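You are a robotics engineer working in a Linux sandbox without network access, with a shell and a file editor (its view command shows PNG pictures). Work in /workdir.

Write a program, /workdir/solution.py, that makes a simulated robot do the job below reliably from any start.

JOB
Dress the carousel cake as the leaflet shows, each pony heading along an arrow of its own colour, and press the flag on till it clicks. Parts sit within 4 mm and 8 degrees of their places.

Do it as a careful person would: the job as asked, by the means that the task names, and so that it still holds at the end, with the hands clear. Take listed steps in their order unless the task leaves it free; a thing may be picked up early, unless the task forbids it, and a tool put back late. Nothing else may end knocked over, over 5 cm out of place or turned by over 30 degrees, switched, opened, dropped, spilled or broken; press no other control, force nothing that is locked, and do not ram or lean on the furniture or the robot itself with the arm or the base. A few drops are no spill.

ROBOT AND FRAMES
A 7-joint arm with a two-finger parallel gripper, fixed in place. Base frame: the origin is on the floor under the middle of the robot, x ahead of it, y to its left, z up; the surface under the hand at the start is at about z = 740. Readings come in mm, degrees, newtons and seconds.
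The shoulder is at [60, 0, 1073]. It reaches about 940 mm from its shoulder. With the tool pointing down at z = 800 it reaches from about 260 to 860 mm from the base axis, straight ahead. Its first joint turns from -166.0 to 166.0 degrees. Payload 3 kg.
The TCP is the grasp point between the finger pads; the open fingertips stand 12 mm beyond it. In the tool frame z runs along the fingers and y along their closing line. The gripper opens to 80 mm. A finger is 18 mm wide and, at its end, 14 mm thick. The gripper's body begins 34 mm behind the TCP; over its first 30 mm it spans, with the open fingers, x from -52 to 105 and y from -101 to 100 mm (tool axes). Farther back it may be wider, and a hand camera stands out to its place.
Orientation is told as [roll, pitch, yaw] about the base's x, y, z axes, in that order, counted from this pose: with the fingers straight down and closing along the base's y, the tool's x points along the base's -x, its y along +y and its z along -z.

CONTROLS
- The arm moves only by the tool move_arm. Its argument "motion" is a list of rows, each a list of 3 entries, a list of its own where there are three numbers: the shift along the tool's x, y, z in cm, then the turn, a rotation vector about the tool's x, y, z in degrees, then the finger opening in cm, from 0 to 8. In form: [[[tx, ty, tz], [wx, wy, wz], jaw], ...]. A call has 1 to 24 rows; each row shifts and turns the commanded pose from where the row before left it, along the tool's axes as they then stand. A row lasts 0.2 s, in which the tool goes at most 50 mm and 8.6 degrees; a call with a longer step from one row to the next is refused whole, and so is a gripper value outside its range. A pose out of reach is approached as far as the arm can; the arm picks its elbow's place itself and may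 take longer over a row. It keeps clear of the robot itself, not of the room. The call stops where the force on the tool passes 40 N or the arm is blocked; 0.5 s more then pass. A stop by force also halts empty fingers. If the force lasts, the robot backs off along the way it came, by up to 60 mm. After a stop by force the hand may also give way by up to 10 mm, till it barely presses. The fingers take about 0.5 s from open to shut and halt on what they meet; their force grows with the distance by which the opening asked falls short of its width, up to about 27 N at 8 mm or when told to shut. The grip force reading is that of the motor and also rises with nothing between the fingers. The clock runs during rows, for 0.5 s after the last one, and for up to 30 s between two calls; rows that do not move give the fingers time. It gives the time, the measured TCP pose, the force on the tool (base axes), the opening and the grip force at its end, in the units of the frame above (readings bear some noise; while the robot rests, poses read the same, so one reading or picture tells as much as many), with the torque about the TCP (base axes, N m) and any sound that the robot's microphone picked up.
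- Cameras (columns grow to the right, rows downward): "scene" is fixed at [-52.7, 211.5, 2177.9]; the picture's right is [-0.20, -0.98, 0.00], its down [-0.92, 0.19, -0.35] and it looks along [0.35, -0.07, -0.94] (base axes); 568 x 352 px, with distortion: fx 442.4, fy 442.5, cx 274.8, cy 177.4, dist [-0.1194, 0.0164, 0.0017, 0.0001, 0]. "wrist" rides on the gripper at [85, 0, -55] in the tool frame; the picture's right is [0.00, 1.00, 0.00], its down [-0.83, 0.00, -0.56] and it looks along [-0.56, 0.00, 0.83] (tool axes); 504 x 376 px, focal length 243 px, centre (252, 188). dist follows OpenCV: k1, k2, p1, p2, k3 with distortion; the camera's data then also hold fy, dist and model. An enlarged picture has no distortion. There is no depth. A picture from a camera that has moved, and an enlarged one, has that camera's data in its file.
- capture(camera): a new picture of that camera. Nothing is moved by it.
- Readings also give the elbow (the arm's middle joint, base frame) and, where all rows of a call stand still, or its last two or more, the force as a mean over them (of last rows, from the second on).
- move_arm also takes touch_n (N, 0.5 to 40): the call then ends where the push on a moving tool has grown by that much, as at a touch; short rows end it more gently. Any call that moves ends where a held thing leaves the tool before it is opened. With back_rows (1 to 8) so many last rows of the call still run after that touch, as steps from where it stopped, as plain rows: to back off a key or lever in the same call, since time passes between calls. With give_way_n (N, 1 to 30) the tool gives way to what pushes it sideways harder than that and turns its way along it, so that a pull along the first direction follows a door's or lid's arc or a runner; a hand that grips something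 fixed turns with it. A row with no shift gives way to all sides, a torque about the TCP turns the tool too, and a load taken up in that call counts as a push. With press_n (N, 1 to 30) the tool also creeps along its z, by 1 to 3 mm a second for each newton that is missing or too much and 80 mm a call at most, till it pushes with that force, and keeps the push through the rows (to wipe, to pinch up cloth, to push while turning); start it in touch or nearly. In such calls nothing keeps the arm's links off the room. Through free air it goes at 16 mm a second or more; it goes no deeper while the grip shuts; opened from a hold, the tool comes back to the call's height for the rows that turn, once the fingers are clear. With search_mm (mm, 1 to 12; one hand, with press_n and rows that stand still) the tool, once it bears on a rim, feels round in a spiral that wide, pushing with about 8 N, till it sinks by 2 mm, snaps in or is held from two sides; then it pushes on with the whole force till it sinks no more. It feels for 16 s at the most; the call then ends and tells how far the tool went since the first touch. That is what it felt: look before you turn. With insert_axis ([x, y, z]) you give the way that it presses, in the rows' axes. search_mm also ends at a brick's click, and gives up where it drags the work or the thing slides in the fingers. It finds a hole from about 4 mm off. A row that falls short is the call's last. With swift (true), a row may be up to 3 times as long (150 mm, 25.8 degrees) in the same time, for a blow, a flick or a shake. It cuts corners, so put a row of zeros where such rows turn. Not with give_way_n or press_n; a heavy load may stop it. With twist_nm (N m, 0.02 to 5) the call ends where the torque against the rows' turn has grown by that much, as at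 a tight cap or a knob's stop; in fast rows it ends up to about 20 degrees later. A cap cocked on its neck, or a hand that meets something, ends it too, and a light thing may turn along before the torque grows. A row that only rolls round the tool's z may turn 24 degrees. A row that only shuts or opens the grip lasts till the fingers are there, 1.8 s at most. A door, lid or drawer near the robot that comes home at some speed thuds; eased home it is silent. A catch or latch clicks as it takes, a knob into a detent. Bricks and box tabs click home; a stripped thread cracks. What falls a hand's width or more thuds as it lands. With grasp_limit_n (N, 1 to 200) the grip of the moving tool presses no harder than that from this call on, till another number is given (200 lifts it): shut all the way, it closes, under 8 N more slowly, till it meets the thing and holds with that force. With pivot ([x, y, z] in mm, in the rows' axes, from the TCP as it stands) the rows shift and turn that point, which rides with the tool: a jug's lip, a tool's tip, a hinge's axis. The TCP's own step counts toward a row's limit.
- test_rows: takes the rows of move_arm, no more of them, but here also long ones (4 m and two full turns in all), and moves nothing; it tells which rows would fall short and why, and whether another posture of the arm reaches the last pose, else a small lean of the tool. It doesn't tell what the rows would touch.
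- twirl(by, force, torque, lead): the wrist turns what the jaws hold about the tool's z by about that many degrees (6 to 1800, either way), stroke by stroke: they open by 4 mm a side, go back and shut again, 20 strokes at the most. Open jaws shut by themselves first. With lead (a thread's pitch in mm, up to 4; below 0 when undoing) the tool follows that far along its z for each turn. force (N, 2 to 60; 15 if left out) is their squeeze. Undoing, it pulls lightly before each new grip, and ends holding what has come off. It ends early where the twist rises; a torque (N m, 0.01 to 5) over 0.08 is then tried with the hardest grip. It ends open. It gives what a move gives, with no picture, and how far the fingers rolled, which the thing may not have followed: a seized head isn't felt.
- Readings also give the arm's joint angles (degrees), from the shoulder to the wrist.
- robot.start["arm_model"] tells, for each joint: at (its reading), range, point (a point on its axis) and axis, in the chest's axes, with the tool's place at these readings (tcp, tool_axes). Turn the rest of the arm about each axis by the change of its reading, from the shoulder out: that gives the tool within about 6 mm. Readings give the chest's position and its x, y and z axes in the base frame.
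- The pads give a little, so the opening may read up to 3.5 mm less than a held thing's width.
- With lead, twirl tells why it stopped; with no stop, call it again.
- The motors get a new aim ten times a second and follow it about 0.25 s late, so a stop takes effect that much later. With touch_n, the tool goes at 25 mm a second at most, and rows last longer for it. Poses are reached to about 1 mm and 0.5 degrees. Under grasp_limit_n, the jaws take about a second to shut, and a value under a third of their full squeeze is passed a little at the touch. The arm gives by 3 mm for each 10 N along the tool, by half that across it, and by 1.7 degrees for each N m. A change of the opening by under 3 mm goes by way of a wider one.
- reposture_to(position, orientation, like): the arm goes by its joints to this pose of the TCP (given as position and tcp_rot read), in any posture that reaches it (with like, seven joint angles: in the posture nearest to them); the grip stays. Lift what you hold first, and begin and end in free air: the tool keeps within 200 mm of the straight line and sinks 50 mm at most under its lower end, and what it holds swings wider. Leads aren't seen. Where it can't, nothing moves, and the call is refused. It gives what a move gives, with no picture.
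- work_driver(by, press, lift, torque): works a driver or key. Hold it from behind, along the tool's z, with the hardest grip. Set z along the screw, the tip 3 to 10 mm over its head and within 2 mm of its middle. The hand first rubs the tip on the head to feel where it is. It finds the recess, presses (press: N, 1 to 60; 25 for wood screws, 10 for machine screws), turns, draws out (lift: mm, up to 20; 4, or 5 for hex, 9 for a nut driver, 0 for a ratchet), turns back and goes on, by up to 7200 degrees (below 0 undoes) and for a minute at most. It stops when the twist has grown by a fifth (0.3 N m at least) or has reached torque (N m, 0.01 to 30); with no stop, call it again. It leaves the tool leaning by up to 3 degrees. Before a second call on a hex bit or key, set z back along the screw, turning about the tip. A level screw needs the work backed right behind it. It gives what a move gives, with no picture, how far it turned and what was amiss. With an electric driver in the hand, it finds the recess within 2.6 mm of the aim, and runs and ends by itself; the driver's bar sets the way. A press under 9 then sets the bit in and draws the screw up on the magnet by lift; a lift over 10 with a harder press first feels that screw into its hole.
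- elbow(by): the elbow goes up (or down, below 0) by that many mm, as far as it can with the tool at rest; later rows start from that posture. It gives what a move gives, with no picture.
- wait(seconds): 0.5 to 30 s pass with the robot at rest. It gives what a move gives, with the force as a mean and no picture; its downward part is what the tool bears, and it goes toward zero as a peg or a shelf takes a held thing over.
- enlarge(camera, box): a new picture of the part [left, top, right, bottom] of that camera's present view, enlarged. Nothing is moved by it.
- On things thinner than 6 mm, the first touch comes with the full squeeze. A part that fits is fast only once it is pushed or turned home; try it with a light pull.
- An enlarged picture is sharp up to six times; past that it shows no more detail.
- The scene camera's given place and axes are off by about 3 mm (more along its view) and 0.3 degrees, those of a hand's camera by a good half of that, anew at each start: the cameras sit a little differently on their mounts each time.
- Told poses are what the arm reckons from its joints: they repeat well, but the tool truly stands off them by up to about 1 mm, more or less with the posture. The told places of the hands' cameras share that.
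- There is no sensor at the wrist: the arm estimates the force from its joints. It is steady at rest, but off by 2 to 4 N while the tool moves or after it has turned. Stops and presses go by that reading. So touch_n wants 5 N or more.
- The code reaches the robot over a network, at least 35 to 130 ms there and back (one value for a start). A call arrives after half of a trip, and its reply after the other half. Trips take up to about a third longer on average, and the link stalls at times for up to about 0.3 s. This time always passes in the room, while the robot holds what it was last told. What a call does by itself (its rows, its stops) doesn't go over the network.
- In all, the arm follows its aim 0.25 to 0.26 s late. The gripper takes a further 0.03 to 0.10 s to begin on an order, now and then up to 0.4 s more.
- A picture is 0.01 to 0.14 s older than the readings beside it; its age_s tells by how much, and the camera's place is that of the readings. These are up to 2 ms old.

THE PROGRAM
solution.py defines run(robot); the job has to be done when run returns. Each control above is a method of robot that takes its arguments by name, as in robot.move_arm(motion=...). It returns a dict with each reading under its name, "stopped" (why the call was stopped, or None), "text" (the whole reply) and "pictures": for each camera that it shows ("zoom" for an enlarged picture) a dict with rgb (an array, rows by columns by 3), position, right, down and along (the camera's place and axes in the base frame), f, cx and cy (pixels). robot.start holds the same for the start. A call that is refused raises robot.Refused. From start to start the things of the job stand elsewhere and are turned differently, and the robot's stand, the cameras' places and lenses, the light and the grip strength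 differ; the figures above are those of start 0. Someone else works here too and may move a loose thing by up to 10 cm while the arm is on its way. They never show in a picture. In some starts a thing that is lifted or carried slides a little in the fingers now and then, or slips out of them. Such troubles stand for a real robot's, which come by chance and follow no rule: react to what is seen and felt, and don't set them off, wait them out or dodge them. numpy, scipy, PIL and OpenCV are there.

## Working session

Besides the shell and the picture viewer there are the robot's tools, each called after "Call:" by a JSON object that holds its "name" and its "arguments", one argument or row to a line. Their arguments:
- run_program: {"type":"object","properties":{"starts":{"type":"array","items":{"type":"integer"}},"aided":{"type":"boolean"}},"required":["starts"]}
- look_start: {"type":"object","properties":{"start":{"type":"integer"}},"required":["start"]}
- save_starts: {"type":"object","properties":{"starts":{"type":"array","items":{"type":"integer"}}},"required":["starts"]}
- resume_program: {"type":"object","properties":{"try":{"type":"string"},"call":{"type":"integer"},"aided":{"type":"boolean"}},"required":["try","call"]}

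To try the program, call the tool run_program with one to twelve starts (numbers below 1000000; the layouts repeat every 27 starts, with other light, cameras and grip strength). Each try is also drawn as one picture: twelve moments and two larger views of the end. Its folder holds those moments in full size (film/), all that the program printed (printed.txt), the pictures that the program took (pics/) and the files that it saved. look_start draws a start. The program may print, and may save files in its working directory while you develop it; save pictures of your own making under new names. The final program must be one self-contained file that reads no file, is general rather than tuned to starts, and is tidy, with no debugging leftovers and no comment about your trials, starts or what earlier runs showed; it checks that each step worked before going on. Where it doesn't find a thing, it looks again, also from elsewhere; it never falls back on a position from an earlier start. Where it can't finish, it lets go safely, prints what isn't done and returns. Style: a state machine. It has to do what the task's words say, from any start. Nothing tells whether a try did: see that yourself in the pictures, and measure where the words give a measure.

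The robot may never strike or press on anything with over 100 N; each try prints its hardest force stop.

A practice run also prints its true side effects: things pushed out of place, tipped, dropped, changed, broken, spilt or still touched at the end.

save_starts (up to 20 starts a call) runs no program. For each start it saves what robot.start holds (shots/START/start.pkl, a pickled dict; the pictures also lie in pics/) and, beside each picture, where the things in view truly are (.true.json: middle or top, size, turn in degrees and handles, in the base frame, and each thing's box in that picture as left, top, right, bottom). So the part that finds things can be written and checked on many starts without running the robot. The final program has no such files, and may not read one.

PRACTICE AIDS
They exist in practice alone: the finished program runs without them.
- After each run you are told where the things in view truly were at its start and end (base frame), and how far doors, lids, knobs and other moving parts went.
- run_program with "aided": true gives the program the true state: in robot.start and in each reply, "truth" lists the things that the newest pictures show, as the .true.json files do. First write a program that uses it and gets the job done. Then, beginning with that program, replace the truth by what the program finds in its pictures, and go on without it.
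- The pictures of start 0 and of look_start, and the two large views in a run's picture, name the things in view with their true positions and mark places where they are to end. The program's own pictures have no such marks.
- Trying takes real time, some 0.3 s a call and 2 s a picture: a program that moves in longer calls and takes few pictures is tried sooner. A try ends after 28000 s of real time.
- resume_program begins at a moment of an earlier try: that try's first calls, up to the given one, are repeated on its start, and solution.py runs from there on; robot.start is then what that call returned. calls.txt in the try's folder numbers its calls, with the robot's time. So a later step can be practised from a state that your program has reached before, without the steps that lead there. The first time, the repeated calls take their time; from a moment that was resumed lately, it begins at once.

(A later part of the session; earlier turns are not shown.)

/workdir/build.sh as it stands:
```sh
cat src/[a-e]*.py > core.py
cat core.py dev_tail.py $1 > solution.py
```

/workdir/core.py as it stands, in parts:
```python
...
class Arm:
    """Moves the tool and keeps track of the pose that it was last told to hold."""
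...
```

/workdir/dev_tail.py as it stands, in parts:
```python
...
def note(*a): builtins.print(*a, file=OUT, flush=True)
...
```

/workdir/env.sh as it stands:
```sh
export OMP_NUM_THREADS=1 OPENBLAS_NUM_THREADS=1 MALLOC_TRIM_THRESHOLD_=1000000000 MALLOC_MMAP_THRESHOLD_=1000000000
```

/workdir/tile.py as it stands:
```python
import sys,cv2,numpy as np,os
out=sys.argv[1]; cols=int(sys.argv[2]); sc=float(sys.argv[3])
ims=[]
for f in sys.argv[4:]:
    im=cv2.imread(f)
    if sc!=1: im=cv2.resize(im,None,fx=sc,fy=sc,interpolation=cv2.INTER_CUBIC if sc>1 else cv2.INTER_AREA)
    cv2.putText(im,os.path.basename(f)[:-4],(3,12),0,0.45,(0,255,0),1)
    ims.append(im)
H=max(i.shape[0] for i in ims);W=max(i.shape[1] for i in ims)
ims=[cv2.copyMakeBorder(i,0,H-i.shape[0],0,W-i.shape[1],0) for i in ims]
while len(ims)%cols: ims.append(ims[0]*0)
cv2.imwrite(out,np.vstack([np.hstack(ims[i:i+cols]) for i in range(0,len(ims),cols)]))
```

View /workdir/runs/038_start193/film.png

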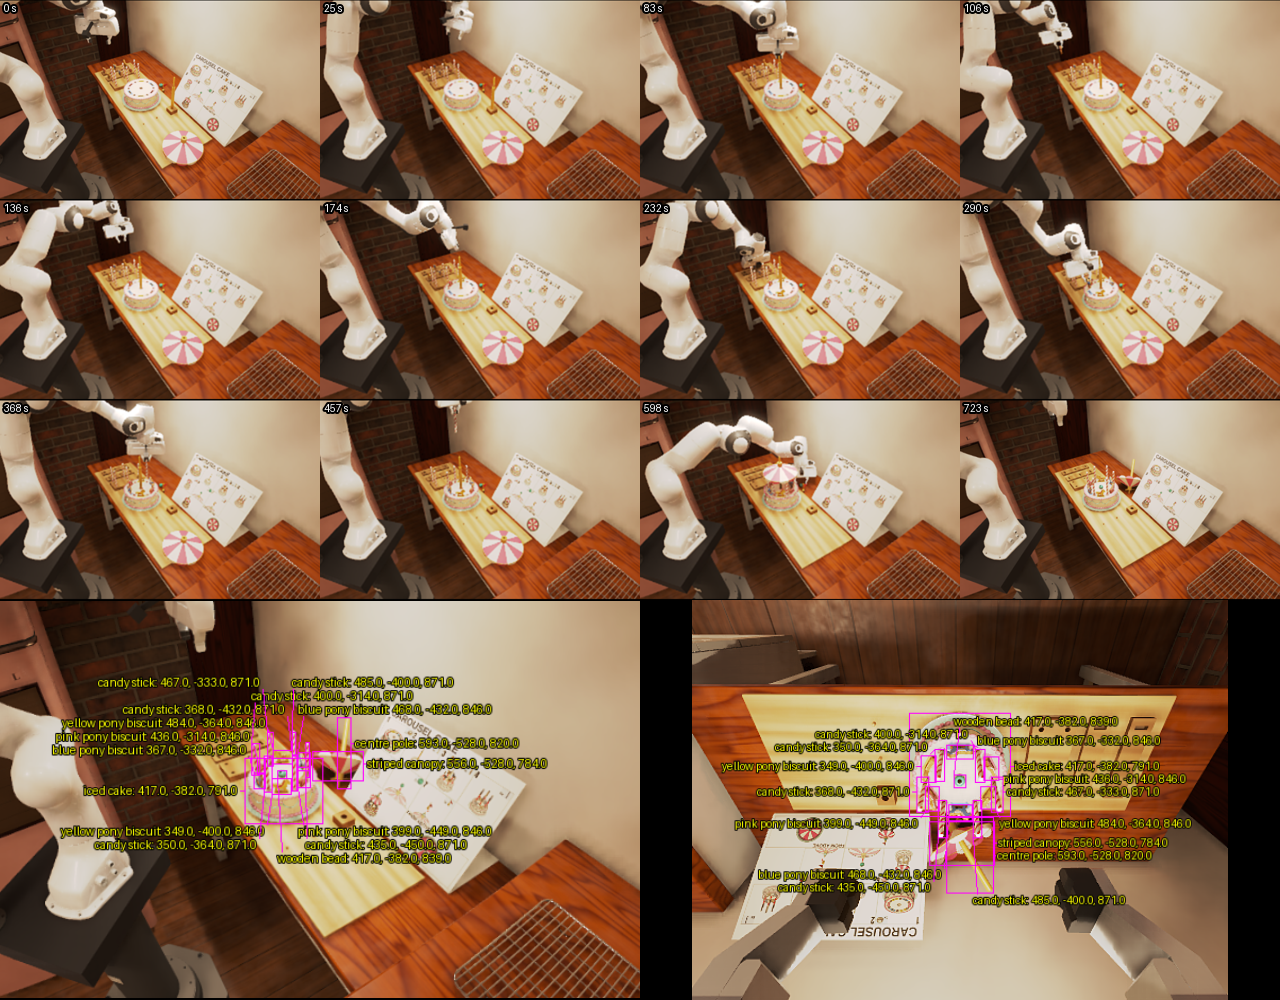

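```bash
cd /workdir; sed -n 365,480p runs/038_start193/calls.txt | awk '{printf "%s:%s@%s ", $1, substr($4,1,3), $2}'; echo; ls runs/038_start193/pics/*.png | xargs -n1 basename | sed 's/.png//' | tail -52 | tr '\n' ' '; ls runs/038_start193/film
```

```text
365:rep@589.3 366:mov@590.2 367:enl@590.3 368:mov@591.4 369:rep@593.0 370:rep@594.4 371:cap@594.5 372:mov@595.9 373:enl@596.0 374:mov@597.9 375:mov@599.4 376:mov@601.0 377:mov@602.5 378:rep@604.0 379:rep@606.3 380:rep@608.6 381:mov@609.4 382:enl@609.5 383:mov@610.6 384:rep@612.3 385:rep@614.0 386:rep@615.8 387:cap@615.9 388:mov@617.1 389:enl@617.2 390:mov@619.1 391:mov@620.3 392:mov@621.5 393:mov@622.6 394:mov@624.0 395:enl@624.0 396:rep@627.8 397:rep@629.3 398:rep@630.1 399:mov@630.9 400:enl@630.9 401:mov@634.8 402:mov@635.7 403:mov@637.9 404:mov@639.9 405:mov@640.9 406:mov@641.6 407:enl@641.7 408:mov@644.9 409:rep@646.4 410:mov@647.1 411:enl@647.2 412:mov@651.2 413:mov@652.2 414:mov@655.2 415:mov@656.7 416:mov@657.9 417:enl@658.0 418:mov@659.1 419:enl@659.1 420:cap@659.4 421:rep@662.0 422:rep@664.4 423:rep@666.9 424:mov@668.3 425:cap@668.3 426:enl@668.4 427:rep@670.0 428:cap@670.0 429:enl@670.1 430:rep@671.9 431:rep@673.4 432:cap@673.5 433:enl@673.5 434:rep@675.1 435:rep@676.6 436:cap@676.7 437:enl@676.7 438:rep@678.6 439:cap@678.6 440:enl@678.7 441:rep@681.1 442:rep@683.8 443:rep@685.8 444:cap@685.9 445:enl@685.9 446:rep@688.0 447:rep@689.9 448:cap@690.0 449:enl@690.0 450:rep@691.5 451:rep@692.7 452:cap@692.8 453:enl@692.9 454:rep@694.9 455:cap@695.0 456:enl@695.0 457:rep@697.6 458:cap@697.6 459:enl@697.7 460:rep@700.8 461:rep@702.7 462:rep@704.6 463:cap@704.7 464:enl@704.8 465:rep@706.5 466:rep@708.1 467:rep@709.7 468:cap@709.8 469:enl@709.8 470:rep@711.9 471:rep@713.9 472:cap@714.0 473:enl@714.0 474:rep@716.0 475:rep@717.5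 476:rep@719.1 477:cap@719.2 478:enl@719.2 479:rep@721.3 480:rep@722.6 
357_zoom 363_zoom 367_zoom 368_zoom 375_zoom 380_zoom 384_wrist 386_zoom 392_zoom 398_zoom 404_zoom 409_zoom 413_wrist 415_zoom 425_zoom 430_wrist 432_zoom 438_zoom 444_zoom 451_zoom 455_zoom 461_zoom 463_zoom 464_wrist 470_wrist 471_zoom 473_wrist 474_zoom 477_wrist 478_zoom 481_wrist 482_zoom 484_wrist 485_zoom 489_wrist 490_zoom 493_wrist 494_zoom 497_wrist 498_zoom 500_wrist 501_zoom 503_wrist 504_zoom 509_wrist 510_zoom 514_wrist 515_zoom 518_wrist 519_zoom 523_wrist 524_zoom 00_0s.png
01_25s.png
02_83s.png
03_106s.png
04_136s.png
05_174s.png
06_232s.png
07_290s.png
08_368s.png
09_457s.png
10_598s.png
11_723s.png
```

```bash
cd /workdir; P=runs/038_start193/pics; python3 tile.py pics/s.png 4 0.75 $P/409_zoom.png $P/413_wrist.png $P/415_zoom.png runs/038_start193/film/10_598s.png $P/425_zoom.png $P/430_wrist.png $P/432_zoom.png $P/438_zoom.png $P/444_zoom.png $P/451_zoom.png $P/455_zoom.png $P/464_wrist.png; for n in 409_zoom 413_wrist 415_zoom 425_zoom 430_wrist 432_zoom 438_zoom 444_zoom; do echo $n $(cut -c1-170 $P/$n.json); done
```

```text
409_zoom {"position": [373.5, -369.4, 1145.0], "right": [0.2542, 0.9672, 0.0009], "down": [0.9649, -0.2537, 0.0684], "along": [0.0663, -0.0165, -0.9977], "f": 1125.1, "cx": 258.9,
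413_wrist {"position": [537.0, -475.5, 966.8], "right": [-0.2624, 0.9649, -0.0017], "down": [0.9626, 0.2619, 0.0694], "along": [0.0674, 0.0166, -0.9976], "f": 243.3, "cx": 252.0, "
415_zoom {"position": [537.4, -475.9, 891.7], "right": [-0.2626, 0.9649, -0.0018], "down": [0.9625, 0.2621, 0.0708], "along": [0.0687, 0.0169, -0.9975], "f": 1027.9, "cx": 249.9,
425_zoom {"position": [485.8, -450.1, 1084.8], "right": [-0.7044, -0.7099, -0.0011], "down": [-0.4643, 0.4595, 0.7572], "along": [-0.5369, 0.5338, -0.6532], "f": 989.0, "cx": 256.
430_wrist {"position": [673.9, -489.9, 906.5], "right": [-0.2595, -0.9657, -0.0005], "down": [-0.6294, 0.1687, 0.7586], "along": [-0.7325, 0.1971, -0.6516], "f": 243.3, "cx": 252.0
432_zoom {"position": [673.7, -489.9, 831.9], "right": [-0.2596, -0.9657, -0.0003], "down": [-0.6285, 0.1688, 0.7593], "along": [-0.7332, 0.1973, -0.6508], "f": 1051.6, "cx": 247.
438_zoom {"position": [674.4, -488.8, 906.3], "right": [-0.2602, -0.9655, -0.0013], "down": [-0.629, 0.1684, 0.7589], "along": [-0.7326, 0.1983, -0.6511], "f": 648.8, "cx": 245.3,
444_zoom {"position": [487.5, -450.2, 1106.6], "right": [-0.7029, -0.7113, 0.0019], "down": [-0.463, 0.4594, 0.758], "along": [-0.5401, 0.5319, -0.6522], "f": 648.8, "cx": 245.3,
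```

View /workdir/pics/s.png

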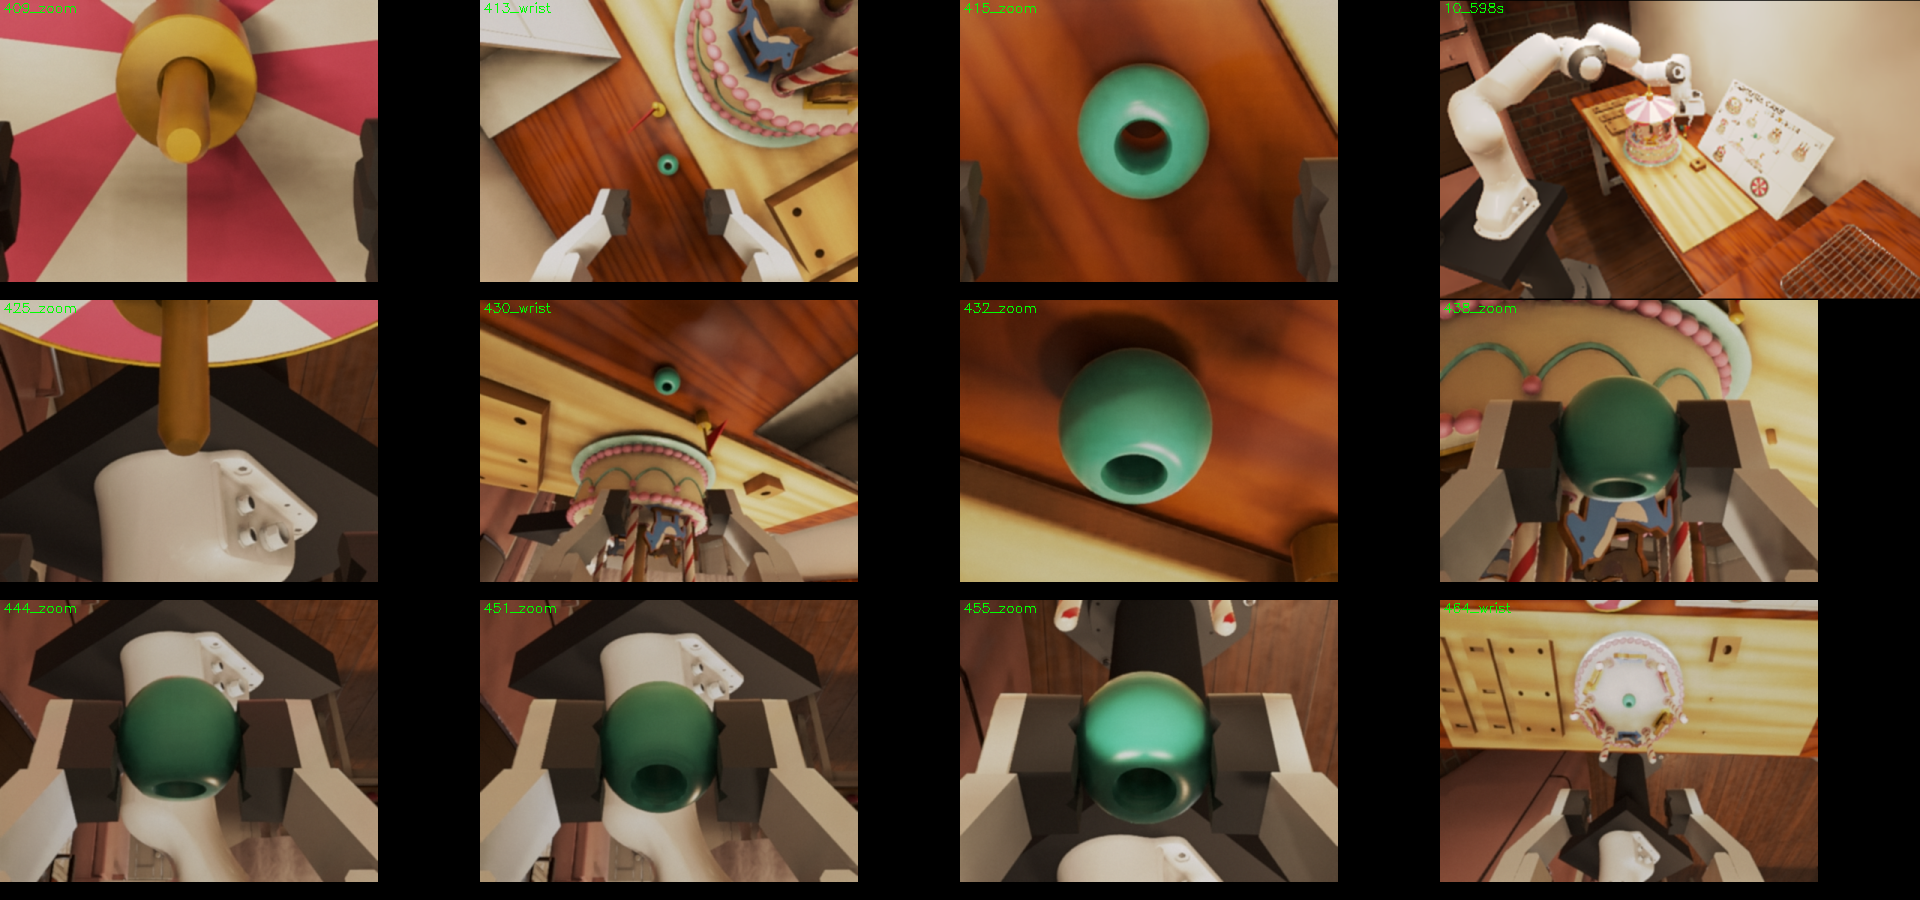

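```bash
cd /workdir; cat src/b_planning.py
```

```text
# ----------------------------------------------------------------------------------------------
# Solid shapes, as rows of balls (x, y, z, radius) in each thing's own frame
# ----------------------------------------------------------------------------------------------
def balls(points, radius):
    return np.column_stack([points, np.full(len(points), float(radius))])


def rod(bottom, top, radius):
    heights = np.linspace(bottom + radius, top - radius, int((top - bottom) / radius) + 1)
    return balls(np.outer(heights, UP), radius)


def hoops(*rings):
    return np.vstack([balls(circle(radius, height, int(radius * 6.3 / size) + 1), size)
                      for radius, height, size in rings])


def slab(xs, ys, z, size):
    return balls(np.array([(x, y, z) for x in np.arange(xs[0], xs[1] + 1, size)
                           for y in np.arange(ys[0], ys[1] + 1, size)]), size)


def placed(frame, shape):
    return np.column_stack([transform(frame, shape[:, :3]), shape[:, 3]])


SHAPES = {
    'cake': hoops((94, 76, 6), (88, 62, 10), (88, 45, 10), (88, 30, 10), (92, 14, 10), (110, 5, 6),
                  (76, 66, 12), (58, 66, 12), (40, 66, 12), (20, 66, 12)),
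    'pole': np.vstack([rod(0, POLE_SHOULDER + 4, 8), rod(POLE_SHOULDER, POLE_LENGTH, 4)]),
    'tip': rod(-11, 0, 4),
    'stand': slab((-14, 14), (-14, 14), 13, 9.3),
    'stick': rod(0, STICK_LENGTH, 5),
    'slot': slab((-10, 10), (0, 0), RACK_HEIGHT, 5),
    'pony': np.vstack([balls(in_xz(along_outline(PONY_OUTLINE, 5)[0], y), 0.5) for y in (-3.5, 3.5)]),
    'canopy': np.vstack([hoops((87, 6, 6), (87, 16, 6), (72, 20, 8), (58, 26, 8), (44, 32, 8), (28, 39, 8)),
                         rod(40, CANOPY_HEIGHT + 2, 13)]),
    'bead': balls(np.array([[0, 0, BEAD_HEIGHT / 2]]), 12.5),
    'flag': np.vstack([rod(-2, 29, 8), rod(24, FLAG_HEIGHT, 3),
                       balls(in_xz(np.array([(7, 55), (7, 42), (17, 52), (17, 45), (27, 48.5), (35, 48.5)])), 3)]),
}


def furniture(board):
    """The board's two pegs and the leaflet on its easel behind it, as balls."""
    rise, across = np.meshgrid(np.arange(0, 301, 15.0), np.arange(-520, -99, 15.0))
    sheet = np.column_stack([163 + 0.52 * rise.ravel(), across.ravel(), 0.86 * rise.ravel() - BOARD_THICKNESS - 4])
    pegs = [rod(0, 13, 4) + (x, -181, 0, 0) for x in (-6, -86)]
    return placed(board, np.vstack([balls(sheet, 11), *pegs]))


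# ----------------------------------------------------------------------------------------------
# The arm's kinematics and its room to move
# ----------------------------------------------------------------------------------------------
LINKS = ((0, 0, 0), (0, 0, -90), (0, 316, 90), (82.5, 0, 90), (-82.5, 384, -90), (0, 0, 90), (88, 0, 90))
JOINT_SIGN = np.array([1, 1, 1, -1, 1, -1, 1.0])
JOINT_ZERO = np.array([0, 0, 0, 0, 0, 180, 45.0])
FLANGE_TO_TOOL = upright((0, 0, 207), 135.0)
LINK_BALLS = {
    2: [(0, 0, -60, 62), (82, 40, 0, 64)],
    3: [(0, 0, 0, 64), (0, 0, 55, 64), (-82, 100, 0, 62)],
    4: [(0, 0, -250, 60), (0, 15, -200, 58), (0, 55, -165, 45), (0, 78, -125, 38), (0, 88, -90, 38),
        (0, 92, -55, 40), (0, 82, 0, 58), (0, 35, 0, 54)],
    5: [(0, 0, 10, 56), (45, 10, 10, 54), (88, -10, 0, 50), (88, 40, 0, 50)],
}
# Parts of the hand in the tool's frame: middle, half sizes, and widening in x per mm towards the wrist.
HAND_BOXES = np.array([
    (0, 0, -70, 25.5, 102, 36, 0.17), (-40, 0, -62, 12, 15, 19, 0), (91, 0, -63, 18, 15, 17, 0),
    (52, 0, -80, 26, 6, 14, 0), (0, 0, -135, 45, 45, 30, 0), (0, -65, -128, 40, 26, 22, 0),
    (0, 72, -114, 8, 32, 10, 0)])
CORNERS = np.array(list(itertools.product((-1.0, 1.0), repeat=3)))
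SWIVELS = (0.0, -0.2, 0.2, -0.4, 0.4, -0.6, 0.6)
FAIR_GAP, LEAST_GAP = 2.5, 0.5


def hand_boxes(opening):
    fingers = [(0, side * (opening / 2 + offset), z, width, thickness, length, 0) for side in (-1, 1)
               for offset, z, width, thickness, length in ((7, 3, 9, 7, 9), (11, -10, 10, 8, 5), (16, -24, 11, 9, 10))]
    return np.vstack([HAND_BOXES, fingers])


def finger_tips(opening):
    return np.array([(0, side * (opening / 2 + 7), 12) for side in (-1, 1)])


def hand_corners(opening):
    boxes = hand_boxes(opening)
    offsets = CORNERS[None] * boxes[:, None, 3:6]
    offsets[..., 0] -= CORNERS[None, :, 0] * offsets[..., 2] * boxes[:, None, 6]
    return (boxes[:, None, :3] + offsets).reshape(-1, 3)


def hand_gap(tool, opening, obstacles):
    """The least distance from the hand to these balls."""
    local = (obstacles[:, :3] - tool[:3, 3]) @ tool[:3, :3]
    near = np.linalg.norm(local + UP * 70, axis=1) < 175
    if not near.any():
        return 50.0
    boxes = hand_boxes(opening)
    offset = local[near, None, :] - boxes[None, :, :3]
    outside = np.abs(offset) - boxes[None, :, 3:6]
    outside[..., 0] += np.clip(offset[..., 2], -boxes[:, 5], boxes[:, 5]) * boxes[:, 6]
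    gaps = np.linalg.norm(np.maximum(outside, 0), axis=2) + np.minimum(outside.max(2), 0)
    return min(50.0, (gaps.min(1) - obstacles[near, 3]).min())


def ball_gap(movers, obstacles):
    """The least distance between each set of balls in movers (sets, balls, 4) and the obstacles."""
    if not len(obstacles):
        return np.full(len(movers), 200.0)
    flat = movers.reshape(-1, 4)
    square = ((flat[:, :3] ** 2).sum(1)[:, None] + (obstacles[:, :3] ** 2).sum(1)
              - 2 * flat[:, :3] @ obstacles[:, :3].T)
    gaps = (np.sqrt(np.maximum(square, 0)) - obstacles[:, 3]).min(1) - flat[:, 3]
    return gaps.reshape(len(movers), -1).min(1)


class Kinematics:
    """Forward and inverse kinematics for many postures at once."""

    def __init__(self, start):
        model = start['arm_model']
        self.shoulder = np.array(start['chest position']) + model['point'][0]
        self.low, self.high = np.array(model['range'], float).T
        self.fixed = [pose((a, 0, 0), rotation([twist, 0, 0])) @ pose((0, 0, d)) for a, d, twist in LINKS]

    def frames(self, joints):
        angles = np.radians(np.atleast_2d(joints) * JOINT_SIGN + JOINT_ZERO)
        turn = np.tile(np.eye(4), angles.shape + (1, 1))
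        turn[..., 0, 0] = turn[..., 1, 1] = np.cos(angles)
        turn[..., 1, 0] = np.sin(angles)
        turn[..., 0, 1] = -turn[..., 1, 0]
        frame, result = pose(self.shoulder), []
        for index, fixed in enumerate(self.fixed):
            frame = frame @ fixed @ turn[:, index]
            result.append(frame)
        return np.stack(result + [frame @ FLANGE_TO_TOOL], 1)

    def tool(self, joints):
        return self.frames(joints)[:, 7]

    def link_balls(self, joints):
        frames = self.frames(joints)
        shapes = {link: np.array(rows, float) for link, rows in LINK_BALLS.items()}
        centres = np.concatenate([transform(frames[:, link], rows[:, :3]) for link, rows in shapes.items()], 1)
        radii = np.concatenate([rows[:, 3] for rows in shapes.values()])
        return np.dstack([centres, np.tile(radii, (len(centres), 1))])

    def margin(self, joints):
        """How far the postures are from a joint's end, or from a stretched, folded or sidelong elbow."""
        limits = np.minimum(joints - self.low, self.high - joints).min(-1)
        return np.minimum.reduce([limits, joints[..., 3] - 32, 173 - joints[..., 3], 80 - np.abs(joints[..., 2])])

    def solve(self, tools, joints, swivel=None, rounds=12):
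        """Postures near the given ones that reach the tool poses; swivel leans the plane of the elbow."""
        joints = np.array(joints, float)
        for count in range(rounds + 1):
            frames = self.frames(joints)
            axes = frames[:, :7, :3, 2] * JOINT_SIGN[:, None]
            miss = np.hstack([(place_of(tools) - place_of(frames[:, 7])) / 300,
                              np.radians(rotation_vector(tools[:, :3, :3] @ frames[:, 7, :3, :3].swapaxes(1, 2)))])
            slope = np.dstack([np.cross(axes, place_of(frames[:, 7:] - frames[:, :7])) / 300, axes])
            if count == rounds:
                return joints, np.abs(miss).max(1) < 0.002
            if swivel is not None:
                lean = np.cross(axes, axes[:, 3:4])[..., 2] * (np.arange(7) < 3)
                miss = np.column_stack([miss, swivel - axes[:, 3, 2]])
                slope = np.dstack([slope, lean])
            normal = slope.swapaxes(1, 2) @ slope + 2e-4 * np.eye(miss.shape[1])
            step = np.degrees(slope @ np.linalg.solve(normal, miss[..., None]))[..., 0]
            joints += step * np.minimum(1, 20 / (np.abs(step).max(1, keepdims=True) + 1e-9))

    def postures(self, tools, swivels=SWIVELS):
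        """All postures that reach the tool poses: (index of the pose, joints, swivel)."""
        wrist = place_of(tools) - 207 * tools[:, :3, 2] - self.shoulder
        seeds = np.tile([0, 10, 0, 110, 0, 60, 0.0], (len(tools), 1))
        seeds[:, 0] = bearing(wrist)
        seeds[:, 6] = seeds[:, 0] - bearing(tools[:, :3, 1]) + 90
        level, _ = self.solve(tools, seeds, 0.0, 14)
        index = np.repeat(np.arange(len(tools)), len(swivels))
        swivel = np.tile(swivels, len(tools))
        joints, reached = self.solve(tools[index], level[index], swivel, 14)
        middle = (self.low + self.high) / 2
        joints = middle + wrap(joints - middle)
        good = reached & (self.margin(joints) > 4)
        return index[good], joints[good], swivel[good]


class Approach:
    """A straight way from a hover pose to a working pose, with the postures along it."""

    def __init__(self, index, tools, joints, cost):
        self.index, self.tools, self.joints, self.cost = index, tools, joints, cost

    @property
    def goal(self):
        return self.tools[0]

    @property
    def ceiling(self):
        return self.tools[-1, 2, 3]

    @property
    def lift(self):
        return self.ceiling - self.goal[2, 3]

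    @property
    def hover(self):
        return self.joints[-1]


def crowding(gap, least, wanted):
    """A cost that rises as a gap shrinks from what is wanted, and is endless below the least."""
    return np.where(gap < least, np.inf, 10 * ramp(gap, wanted, least) ** 2)


class Planner:
    """Chooses postures and ways that keep the hand, the arm and the load off everything known."""

    def __init__(self, start):
        self.kinematics = Kinematics(start)
        self.board = None
        self.surveyed = False
        self.things = {}
        self.bumps = np.zeros((0, 3))

    def put(self, name, kind, frame):
        self.things[name] = placed(frame, SHAPES[kind])

    def imagining(self, things):
        """A planner for the same room with other things in it."""
        other = copy.copy(self)
        other.things = things
        return other

    def obstacles(self, ignore=()):
        shapes = [shape for name, shape in self.things.items() if name not in ignore]
        return np.vstack(shapes + [np.zeros((0, 4))])

    def room_gap(self, points, radii=0.0):
        """The least distance from each set of points to table, board and wall, or to where unseen things may be."""
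        if self.board is None:
            return (points[..., 2] - radii - TABLE_Z - 280).min(-1)
        local = transform(inverse(self.board), points)
        over_board = (np.abs(local[..., :2]) < np.add(BOARD_HALF, 3)).all(-1)
        floor = local[..., 2] + (np.where(over_board, 0, BOARD_THICKNESS) if self.surveyed else -POLE_LENGTH)
        return (np.minimum(floor, 345 - local[..., 0]) - radii).min(-1)

    def hand_gaps(self, tools, opening, obstacles):
        gaps = np.array([hand_gap(tool, opening, obstacles) for tool in tools])
        corners = transform(tools, hand_corners(opening))
        body, fingers = map(self.room_gap, np.split(corners, [len(HAND_BOXES) * len(CORNERS)], 1))
        return np.minimum.reduce([gaps, body, np.where(fingers < -1.5, fingers, fingers + 10)])

    def note_bump(self, tool, opening):
        self.bumps = np.vstack([self.bumps, transform(tool, finger_tips(opening))])

    def bump_cost(self, tool, opening):
        """What it costs to bring the fingers near places where they have met something unforeseen."""
        apart = np.linalg.norm(transform(tool, finger_tips(opening))[:, None] - self.bumps, axis=2)
        return 20 * ramp(apart, 30, 0).sum()

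    def arm_gaps(self, joints, obstacles):
        links = self.kinematics.link_balls(joints)
        tall = obstacles[obstacles[:, 2] + obstacles[:, 3] > (links[..., 2] - links[..., 3]).min() - 60]
        return np.minimum(ball_gap(links, tall), self.room_gap(links[..., :3], links[..., 3]))

    def approaches(self, goals, lift, opening, ignore=(), least=FAIR_GAP):
        """For each goal that can be come to from straight above, the way with the best posture."""
        goals, obstacles = np.array(goals), self.obstacles(ignore)
        rises = np.unique(np.minimum(np.r_[0, 10, 22, 36:lift + 25:25], lift))
        costs = np.full(len(goals), np.inf)
        for index, goal in enumerate(goals):
            if self.hand_gaps(goal[None], opening, obstacles)[0] >= least:
                column = np.array([shifted(goal, UP * rise) for rise in rises])
                gap = self.hand_gaps(column, opening, obstacles).min()
                costs[index] = crowding(gap, least, 16) + 30 * (gap < FAIR_GAP) + self.bump_cost(goal, opening)
        free = np.flatnonzero(np.isfinite(costs))
        if not len(free):
            return []
        which, joints, swivel = self.kinematics.postures(goals[free])
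        if not len(which):
            return []
        which, track, good = free[which], [joints], np.ones(len(which), bool)
        for rise in rises[1:]:
            joints, reached = self.kinematics.solve(shifted(goals[which], UP * rise), joints, rounds=3)
            track.append(joints)
            good &= reached
        track = np.stack(track, 1)
        cost = (costs[which] + 4 * np.abs(swivel) + 0.5 * crowding(self.kinematics.margin(track).min(1), 4, 25)
                + 0.3 * crowding(-np.abs(track[..., 4]).max(1), -150, -50))
        best = {}
        for row in np.argsort(cost):
            index = which[row]
            if good[row] and cost[row] < (best[index].cost if index in best else np.inf):
                total = cost[row] + crowding(self.arm_gaps(track[row], obstacles).min(), 8, 45)
                if total < (best[index].cost if index in best else np.inf):
                    column = np.array([shifted(goals[index], UP * rise) for rise in rises])
                    best[index] = Approach(index, column, track[row], total)
        return sorted(best.values(), key=lambda approach: approach.cost)

    def gaps_on_way(self, start, end, opening, load):
        count = int(np.abs(end - start).max() / 2.5) + 3
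        joints = start + np.outer(np.linspace(0, 1, count), end - start)
        tools, obstacles = self.kinematics.tool(joints), self.obstacles()
        gaps = np.minimum(self.hand_gaps(tools, opening, obstacles), self.arm_gaps(joints, obstacles))
        if load is not None:
            carried = np.dstack([transform(tools, load[:, :3]), np.tile(load[:, 3], (count, 1))])
            high = obstacles[obstacles[:, 2] + obstacles[:, 3] > carried[..., 2].min() - 60]
            gaps = np.minimum(gaps, np.minimum(ball_gap(carried, high), self.room_gap(carried[..., :3], load[:, 3])))
        return gaps, place_of(tools)

    def raised(self, joints, height):
        """A posture like this one with the tool at least this high, drawn in or out if the arm needs it."""
        tool = self.kinematics.tool(joints)[0]
        inward = -heading(bearing(place_of(tool) - self.kinematics.shoulder))
        for pull in (0, 60, -60, 130, -130, 200):
            goal = shifted(tool, UP * max(0, height - tool[2, 3]) + inward * pull)
            result, reached = self.kinematics.solve(goal[None], joints[None])
            if reached[0] and self.kinematics.margin(result[0]) > 3:
                return result[0]
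        return joints

    def spare_room(self, postures, opening, load):
        """By how much a way through postures is roomier than wished, or None if it is too narrow."""
        legs = [self.gaps_on_way(start, end, opening, load) for start, end in zip(postures, postures[1:])]
        gaps, points = (np.concatenate(part) for part in zip(*legs))
        if gaps.min() < min(8, gaps[0] - 1, gaps[-1] - 1):
            return None
        slack = [gaps[i] - 3 + 0.15 * np.linalg.norm(points - points[i], axis=1) for i in (0, -1)]
        return (gaps - np.minimum(30, np.minimum(*slack))).min()

    def roomiest(self, ways, opening, load):
        """The first of these ways that is roomy enough, else the roomiest, or None if all are too narrow."""
        best, best_room = None, -np.inf
        for way in ways:
            room = self.spare_room(way, opening, load)
            if room is not None and room > best_room:
                best, best_room = way, room
            if best_room >= 0:
                break
        return best

    def ways_over(self, start, end):
        yield [start, end]
        for height in (1120, 1200, 1280):
            first, middle, last = (self.raised(joints, height) for joints in (start, (start + end) / 2, end))
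            yield from ([start, *via, end] for via in ([last], [first], [middle], [first, last]))

    def climb(self, joints, opening, load):
        """Postures that lead up out of a narrow place, where the arm cannot simply rise."""
        way, scatter = [joints], np.random.default_rng(0).normal(0, (6, 12, 6, 12, 8, 12, 6), (3000, 7))
        for _ in range(4):
            here = self.kinematics.tool(way[-1])[0]
            if here[2, 3] > 1080:
                break
            near = way[-1] + scatter
            near = near[self.kinematics.margin(near) > 4]
            tools = self.kinematics.tool(near)
            shift = place_of(tools - here)
            worth = (np.minimum(shift[:, 2], 90) - 0.6 * np.linalg.norm(shift[:, :2], axis=1)
                     - 60 * np.linalg.norm(tools[:, :3, :3] - here[:3, :3], axis=(1, 2)))
            step = self.roomiest(([way[-1], near[row]] for row in np.argsort(-worth)[:12] if shift[row, 2] > 25),
                                 opening, load)
            way += step[1:] if step else []
        return way

    def route(self, start, end, opening, load):
        """The postures along a clear way from one posture to another, or None."""
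        way = self.roomiest(self.ways_over(start, end), opening, load)
        if way is None or self.spare_room(way, opening, load) < -12:
            up, down = (self.climb(joints, opening, load) for joints in (start, end))
            over = self.roomiest(self.ways_over(up[-1], down[-1]), opening, load)
            if over:
                way = self.roomiest(filter(None, (way, up[:-1] + over + down[-2::-1])), opening, load)
        return way
```

```bash
cd /workdir; . ./env.sh; cat src/e1_transfers.py; cat > hk6.py <<'E'


_take0 = Arm._take
def _take(self, reading):
    ok = _take0(self, reading); r = self.robot
    if r.tag.split(':')[0] in ('bead', 'flag') and r.tag.split(':')[1] in ('GRASP', 'LIFT', 'CARRY', 'AIM', 'INSERT', 'RELEASE'):
        tag = r.tag; r.tag = 'spy'
        T = r.capture(camera='scene').get('truth', []); r.tag = tag
        note('      T', reading['position'], reading['tcp_rot'], 'F', reading['wrist_force'], 'op', reading['opening'], [(t['name'].split()[-1], t['centre'], t['yaw']) for t in T if t['name'].split()[-1] in ('pole', 'canopy', 'bead', 'flag')])
    return ok
Arm._take = _take
E
sh build.sh hk6.py
```

```text
# ----------------------------------------------------------------------------------------------
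# How each part is taken and set down
# ----------------------------------------------------------------------------------------------
ASKEW = 5.0
SHORT_LIFT = 45.0
ALL_ROUND = range(0, 360, 30)
ROUND_KINDS = ('pole', 'stick', 'bead')


def grip(x, z, yaw, pitch, penalty=0.0):
    """A pose of the tool in a part's frame, with the cost of using it."""
    return tool_pose((x, 0, z), yaw, pitch), penalty


class Handling:
    """How a kind of part is handled.

    width is its size between the pads and opening that of the fingers round it; lifts are the rises at the pick and at
    the seat, depth is how far it sinks into its seat, and slide is how far it may slip and still be held safely.
    Spare grips are for places where the usual ones do not fit; tilt is the most from which the part rights itself.
    """

    def __init__(self, grips, spins, width, opening, lifts, depth, slide, spare_grips=(), tilt=ASKEW):
        self.grips, self.spare_grips, self.spins = grips, spare_grips, spins
        self.width, self.opening = width, opening
        self.lifts, self.depth, self.slide, self.tilt = lifts, depth, slide, tilt


HANDLING = {
    'pole': Handling([grip(0, 198, 0, 0)], ALL_ROUND, 8, 30, (110, 75), HOLE_DEPTH, 14),
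    'stick': Handling([grip(0, 115, 0, 0), grip(0, 123, 0, 0, 2), grip(0, 123, 0, -15, 8)], ALL_ROUND, 10, 30,
                      (160, 150), HOLE_DEPTH, 12),
    'pony': Handling([grip(-17, 43, 180, 27), grip(16, 47, 0, 27), grip(-19, 42, 180, 21, 3), grip(18, 47, 0, 22, 3)],
                     [0], 8, 22, (160, 190), TAB_DEPTH, 8,
                     [grip(x, z, yaw, pitch, 3) for x, z in ((-14, 40), (14, 46)) for yaw in (0, 180)
                      for pitch in (-16, 0, 16)]),
    'canopy': Handling([grip(0, 73.5, yaw, 0) for yaw in (0, 30)], range(0, 360, 60), 26, 52, (215, 110), 60, 5,
                       [grip(0, 73.5, yaw, pitch, 6) for yaw in (0, 30) for pitch in (-18, 18)]),
    'bead': Handling([grip(0, 16 + min(abs(pitch) / 15, 2), 0, pitch, abs(pitch) / 6)
                      for pitch in (0, 15, -15, 30, -30, 45)],
                     range(0, 360, 15), 25, 42, (120, 80), BEAD_DEPTH, 5,
                     [grip(0, 18, 7.5, pitch, 4 + abs(pitch) / 6) for pitch in (0, 8, -8, 22, -22, 38, -40, 52)], 15),
    'flag': Handling([grip(2, z, yaw + skew, pitch, abs(pitch) / 6 + abs(skew) / 10 + (z - 40) / 6) for z in (40, 52)
                      for yaw in (0, 180) for skew in (0, 20, -20) for pitch in (0, 15, -15, 30, -30)],
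                     [0], 4, 24, (120, 70), 12, 9,
                     [grip(0, 73, yaw, 0, 10) for yaw in range(0, 360, 15)]
                     + [grip(0, 73.4, yaw, pitch, 13) for yaw in (90, 270) for pitch in (-15, 15)]),
}


def centred_in_fingers(kind, held):
    """How a part, given in the tool's frame, lies once the pads have closed on it and squared up its flats."""
    if kind == 'pony' or kind == 'flag' and inverse(held)[2, 3] < FLAG_HEIGHT:
        turn = np.cross(held[:3, 1], (0, np.sign(held[1, 1]), 0))
    else:
        turn = np.cross(held[:3, 2], unit(held[:3, 2] * (1, 0, 1)))
    result = pose(axes=rotation(np.degrees(turn))) @ held
    result[1, 3] = 0
    return result


class Part:
    """A part of the kit; its frame is None while it is not known where it is."""

    def __init__(self, name, label, frame=None):
        self.name, self.label, self.kind, self.frame = name, label, kind_of(label), frame
        self.seated, self.moves, self.mishaps = False, 0, 0

    def at(self, frame):
        return Part(self.name, self.label, frame)


class Transfer:
    """A way to take a part from where it is to a seat, with one grip."""

    def __init__(self, part, pick, place, cost, ignore):
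        self.part, self.pick, self.place, self.cost, self.ignore = part, pick, place, cost, ignore
        self.seat = place.goal @ centred_in_fingers(part.kind, inverse(pick.goal) @ part.frame)


def ways_to(planner, part, frames, grips, lift, ignore, least=FAIR_GAP):
    """For each grip, the approaches to the part as it would stand in any of these frames."""
    goals = [frame @ tool for frame in frames for tool, _ in grips]
    found = planner.approaches(goals, lift, HANDLING[part.kind].opening, ignore, least)
    return [[way for way in found if way.index % len(grips) == index] for index in range(len(grips))]


def transfers(planner, part, seats, ignore=(), tight=False):
    """The best transfer of a part to each seat that it can get to, cheapest first; seats are (frame, penalty).

    In a tight place the spare grips are tried too, and a loose part is lifted less and reached through narrower gaps.
    """
    handling = HANDLING[part.kind]
    grips = [*handling.grips, *handling.spare_grips] if tight else handling.grips
    ignore = [part.name, *ignore]
    lift, least = (SHORT_LIFT, LEAST_GAP) if tight and part.kind in LOOSE_KINDS else (handling.lifts[0], FAIR_GAP)
    picks = ways_to(planner, part, [frame for frame, _ in spun(part.frame, handling.spins)], grips, lift, ignore, least)
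    usable = [index for index, ways in enumerate(picks) if ways]
    if not usable or not seats:
        return []
    grips, picks = [grips[index] for index in usable], [picks[index] for index in usable]
    holds = [(inverse(centred_in_fingers(part.kind, inverse(tool))), penalty) for tool, penalty in grips]
    places = ways_to(planner, part, [frame for frame, _ in seats], holds, handling.lifts[1], ignore)
    best = {}
    for (_, penalty), pick_ways, place_ways in zip(grips, picks, places):
        for pick, place in itertools.product(pick_ways, place_ways):
            seat = place.index // len(grips)
            cost = pick.cost + place.cost + penalty + seats[seat][1] + np.abs(pick.hover - place.hover).max() / 60
            if seat not in best or cost < best[seat].cost:
                best[seat] = Transfer(part, pick, place, cost, ignore)
    return sorted(best.values(), key=lambda transfer: transfer.cost)


def best_transfer(planner, part, seats, ignore=(), tight=False):
    return next(iter(transfers(planner, part, seats, ignore, tight)), None)


def spun(frame, spins, penalty=0.0):
    return [(frame @ upright((0, 0, 0), spin), penalty) for spin in spins]


def pony_seat(cake, index):
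    return cake @ upright(heading(60.0 * index) * RING_RADIUS + UP * (CAKE_HEIGHT - TAB_DEPTH), 60 * index + 90)


def stick_seat(cake, index):
    return cake @ pose(heading(60.0 * index + 30) * RING_RADIUS + UP * (CAKE_HEIGHT - HOLE_DEPTH))


def axis_seat(cake, kind):
    """Where the parts on the cake's axis belong."""
    pole = CAKE_HEIGHT - HOLE_DEPTH
    bead = pole + POLE_LENGTH - BEAD_DEPTH
    heights = {'pole': pole, 'tip': pole + POLE_LENGTH, 'canopy': bead - CANOPY_HEIGHT, 'bead': bead,
               'flag': bead + BEAD_HEIGHT}
    return cake @ upright(UP * heights[kind], -90)


def pony_transfer(planner, cake, ponies, free_arrows, free_slots):
    """The next move of a pony: onto an arrow of its colour, or else into a rack slot from which it can get there."""
    def onto(pony, arrows, ignore=()):
        return best_transfer(planner, pony, [(pony_seat(cake, index), 0.0) for index in arrows], ignore)

    def cost_of(transfer):
        return 60.0 if transfer is None else transfer.cost

    names, share = [pony.name for pony in ponies], {}
    for colour in ARROW_TINTS:
        herd = [pony for pony in ponies if pony.label == f'{colour} pony']
        arrows = [index for index in free_arrows if ARROW_COLOURS[index] == colour]
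        costs = {(pony, index): cost_of(onto(pony, [index], names)) for pony in herd for index in arrows}
        pairings = [list(zip(order, places)) for order in itertools.permutations(herd)
                    for places in itertools.permutations(arrows)]
        share.update(min(pairings, key=lambda pairs: sum(costs[pair] for pair in pairs)))
    direct = min((onto(pony, [index]) for pony, index in share.items()), key=cost_of, default=None)
    if direct is not None:
        return direct
    best = None
    for (pony, index), slot, spin in itertools.product(share.items(), free_slots, (0, 180)):
        seat = slot @ upright((0, 0, 0), spin)
        onward = onto(pony.at(seat), [index])
        relay = onward and best_transfer(planner, pony, [(seat, onward.cost)], tight=True)
        if relay and (best is None or relay.cost < best.cost):
            best = relay
    return best


def finishing_transfer(planner, cake, part, tight=False):
    """The transfer of the pole, canopy, bead or flag to the cake's axis, turned as the leaflet shows if it can be."""
    seat = axis_seat(cake, part.kind)
    if part.kind == 'flag':
        seats = spun(seat, [0]) + spun(seat, [180], 8.0) + spun(seat, [60, 120, 240, 300], 15.0)
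    else:
        seats = spun(seat, range(0, 360, 60 if part.kind == 'canopy' else 30))
    return best_transfer(planner, part, seats, ['pole'] if part.kind == 'canopy' else [], tight)


def cost_when_built(planner, cake, part):
    """What the last move of the bead or the flag will cost once the carousel stands beside it."""
    stays = ('furniture', 'cake', 'stand', 'flag')
    later = planner.imagining({name: shape for name, shape in planner.things.items() if name in stays})
    for kind in ('pole', 'canopy'):
        later.put(kind, kind, axis_seat(cake, kind))
    for index in range(6):
        later.put(f'pony {index}', 'pony', pony_seat(cake, index))
        later.put(f'stick {index}', 'stick', stick_seat(cake, index))
    transfer = finishing_transfer(later, cake, part)
    return np.inf if transfer is None else transfer.cost


def parking_transfer(planner, cake, part, limit):
    """A move of the bead or the flag to open board that costs less than the limit, or None."""
    grid = itertools.product(range(-110, 91, 25), range(-410, -209, 25), [0.0])
    spots = transform(planner.board, np.array(list(grid)))
    room = ball_gap(balls(spots + UP * 10, 0)[:, None], planner.obstacles([part.name]))
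    open_spots = ((room > 42) & (np.linalg.norm(spots - place_of(cake), axis=1) > 235)
                  & (np.linalg.norm(spots - place_of(part.frame), axis=1) > 50))
    comfort = np.minimum(room, 70) - 0.2 * np.abs(np.linalg.norm(spots[:, :2], axis=1) - 520)
    ranked = spots[open_spots][np.argsort(-comfort[open_spots])[:16:2]]
    for tight, chosen in itertools.product((False, True), batches(ranked, 5)):
        seats = [(upright(spot, yaw), 0.0) for spot in chosen for yaw in range(0, 360, 45)]
        for transfer in transfers(planner, part, seats, tight=tight)[:6]:
            if transfer.cost < limit and cost_when_built(planner, cake, part.at(transfer.seat)) < min(limit, 25):
                return transfer
    return None
```

Call:
{"name": "run_program", "arguments": {
  "starts": [193,197],
  "aided": true
}}

```text
start 193: the program ran to its end; ended at 703 s after 469 calls; force stops 0; side effects: none; picture: runs/039_start193/film.png
truly, at the start (base frame, mm): iced cake middle [417.0, -382.0, 791.0], turned -135.0 degrees; pink pony biscuit middle [629.0, -49.0, 782.0], turned -135.0 degrees; blue pony biscuit middle [624.0, -167.0, 782.0], turned -135.0 degrees; yellow pony biscuit middle [743.0, -162.0, 782.0], turned 45.0 degrees; pink pony biscuit middle [681.0, -224.0, 782.0], turned 45.0 degrees; blue pony biscuit middle [686.0, -106.0, 782.0], turned -135.0 degrees; yellow pony biscuit middle [568.0, -111.0, 782.0], turned -135.0 degrees; candy stick middle [516.0, -162.0, 819.0], turned -135.0 degrees; candy stick middle [573.0, -219.0, 819.0], turned -135.0 degrees; candy stick middle [629.0, -276.0, 819.0], turned -135.0 degrees; candy stick middle [477.0, -201.0, 819.0], turned -135.0 degrees; candy stick middle [534.0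, -258.0, 819.0], turned -135.0 degrees; candy stick middle [591.0, -314.0, 819.0], turned -135.0 degrees; centre pole middle [350.0, -572.0, 863.0], turned -135.0 degrees; striped canopy middle [123.0, -658.0, 788.0], turned 170.0 degrees; wooden bead middle [581.0, -464.0, 750.0], turned -21.0 degrees
truly, at the end (base frame, mm): iced cake middle [417.0, -382.0, 791.0], turned -135.0 degrees; pink pony biscuit middle [435.0, -314.0, 846.0], turned 165.0 degrees; blue pony biscuit middle [367.0, -332.0, 846.0], turned -135.0 degrees; pink pony biscuit middle [399.0, -449.0, 846.0], turned -15.0 degrees; yellow pony biscuit middle [350.0, -399.0, 846.0], turned -75.0 degrees; candy stick middle [350.0, -364.0, 871.0], turned 166.0 degrees; candy stick middle [399.0, -315.0, 871.0], turned -135.0 degrees; candy stick middle [367.0, -431.0, 871.0], turned -167.0 degrees; centre pole middle [417.0, -382.0, 915.0], turned -120.0 degrees; striped canopy middle [418.0, -382.0, 958.0], turned -135.0 degrees; wooden bead middle [418.0, -382.0, 1004.0], turned -52.0 degrees; pennant flag middle [406.0, -393.0, 1049.0], turned -135.0 degrees
GRASP, bead: the fingers met something | The carousel is dressed and the flag has clicked. [817s 231MB]

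start 197: the program ran to its end; ended at 733 s after 482 calls; force stops 0; side effects: none; picture: runs/039_start197/film.png
truly, at the start (base frame, mm): iced cake middle [505.0, 217.0, 791.0], turned -90.0 degrees; pink pony biscuit middle [419.0, 602.0, 782.0], turned -90.0 degrees; blue pony biscuit middle [499.0, 515.0, 782.0], turned -90.0 degrees; yellow pony biscuit middle [579.0, 602.0, 782.0], turned 90.0 degrees; pink pony biscuit middle [579.0, 515.0, 782.0], turned 90.0 degrees; blue pony biscuit middle [499.0, 602.0, 782.0], turned -90.0 degrees; yellow pony biscuit middle [419.0, 515.0, 782.0], turned -90.0 degrees; candy stick middle [419.0, 442.0, 819.0], turned -90.0 degrees; candy stick middle [499.0, 442.0, 819.0], turned -90.0 degrees; candy stick middle [579.0, 442.0, 819.0], turned -90.0 degrees; candy stick middle [419.0, 387.0, 819.0], turned -90.0 degrees; candy stick middle [499.0, 387.0, 819.0], turned -90.0 degrees; candy stick middle [579.0, 387.0, 819.0], turned -90.0 degrees; centre pole middle [592.0, 35.0, 863.0], turned -90.0 degrees; striped canopy middle [453.0, -148.0, 788.0], turned -76.0 degrees; wooden bead middle [362.0, 9.0, 762.0], turned -18.0 degrees
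truly, at the end (base frame, mm): iced cake middle [505.0, 217.0, 791.0], turned -90.0 degrees; pink pony biscuit middle [470.0, 278.0, 846.0], turned -150.0 degrees; pink pony biscuit middle [540.0, 156.0, 846.0], turned 30.0 degrees; blue pony biscuit middle [435.0, 216.0, 846.0], turned -90.0 degrees; yellow pony biscuit middle [470.0, 156.0, 846.0], turned -30.0 degrees; candy stick middle [445.0, 182.0, 871.0], turned -152.0 degrees; candy stick middle [505.0, 147.0, 871.0], turned -93.0 degrees; candy stick middle [444.0, 252.0, 871.0], turned -122.0 degrees; centre pole middle [505.0, 216.0, 915.0], turned -90.0 degrees; striped canopy middle [505.0, 216.0, 958.0], turned -30.0 degrees; wooden bead middle [506.0, 216.0, 1004.0], turned -65.0 degrees; pennant flag middle [505.0, 201.0, 1049.0], turned -90.0 degrees
truly, parts that move: pink mailer right front ear turns from 90 (shut) to 0 (open) degrees: -0.2 at the start, -0.2 to -0.2 on the way, -0.2 at the end; pink mailer front wall turns from 90 (shut) to 0 (open) degrees: -0.5 at the start, -0.5 to -0.5 on the way, -0.5 at the end; pink mailer left front ear turns from 90 (shut) to 0 (open) degrees: -0.1 at the start, -0.1 to -0.1 on the way, -0.1 at the end
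park pink pony 11 | The carousel is dressed and the flag has clicked. [837s 352MB]
```

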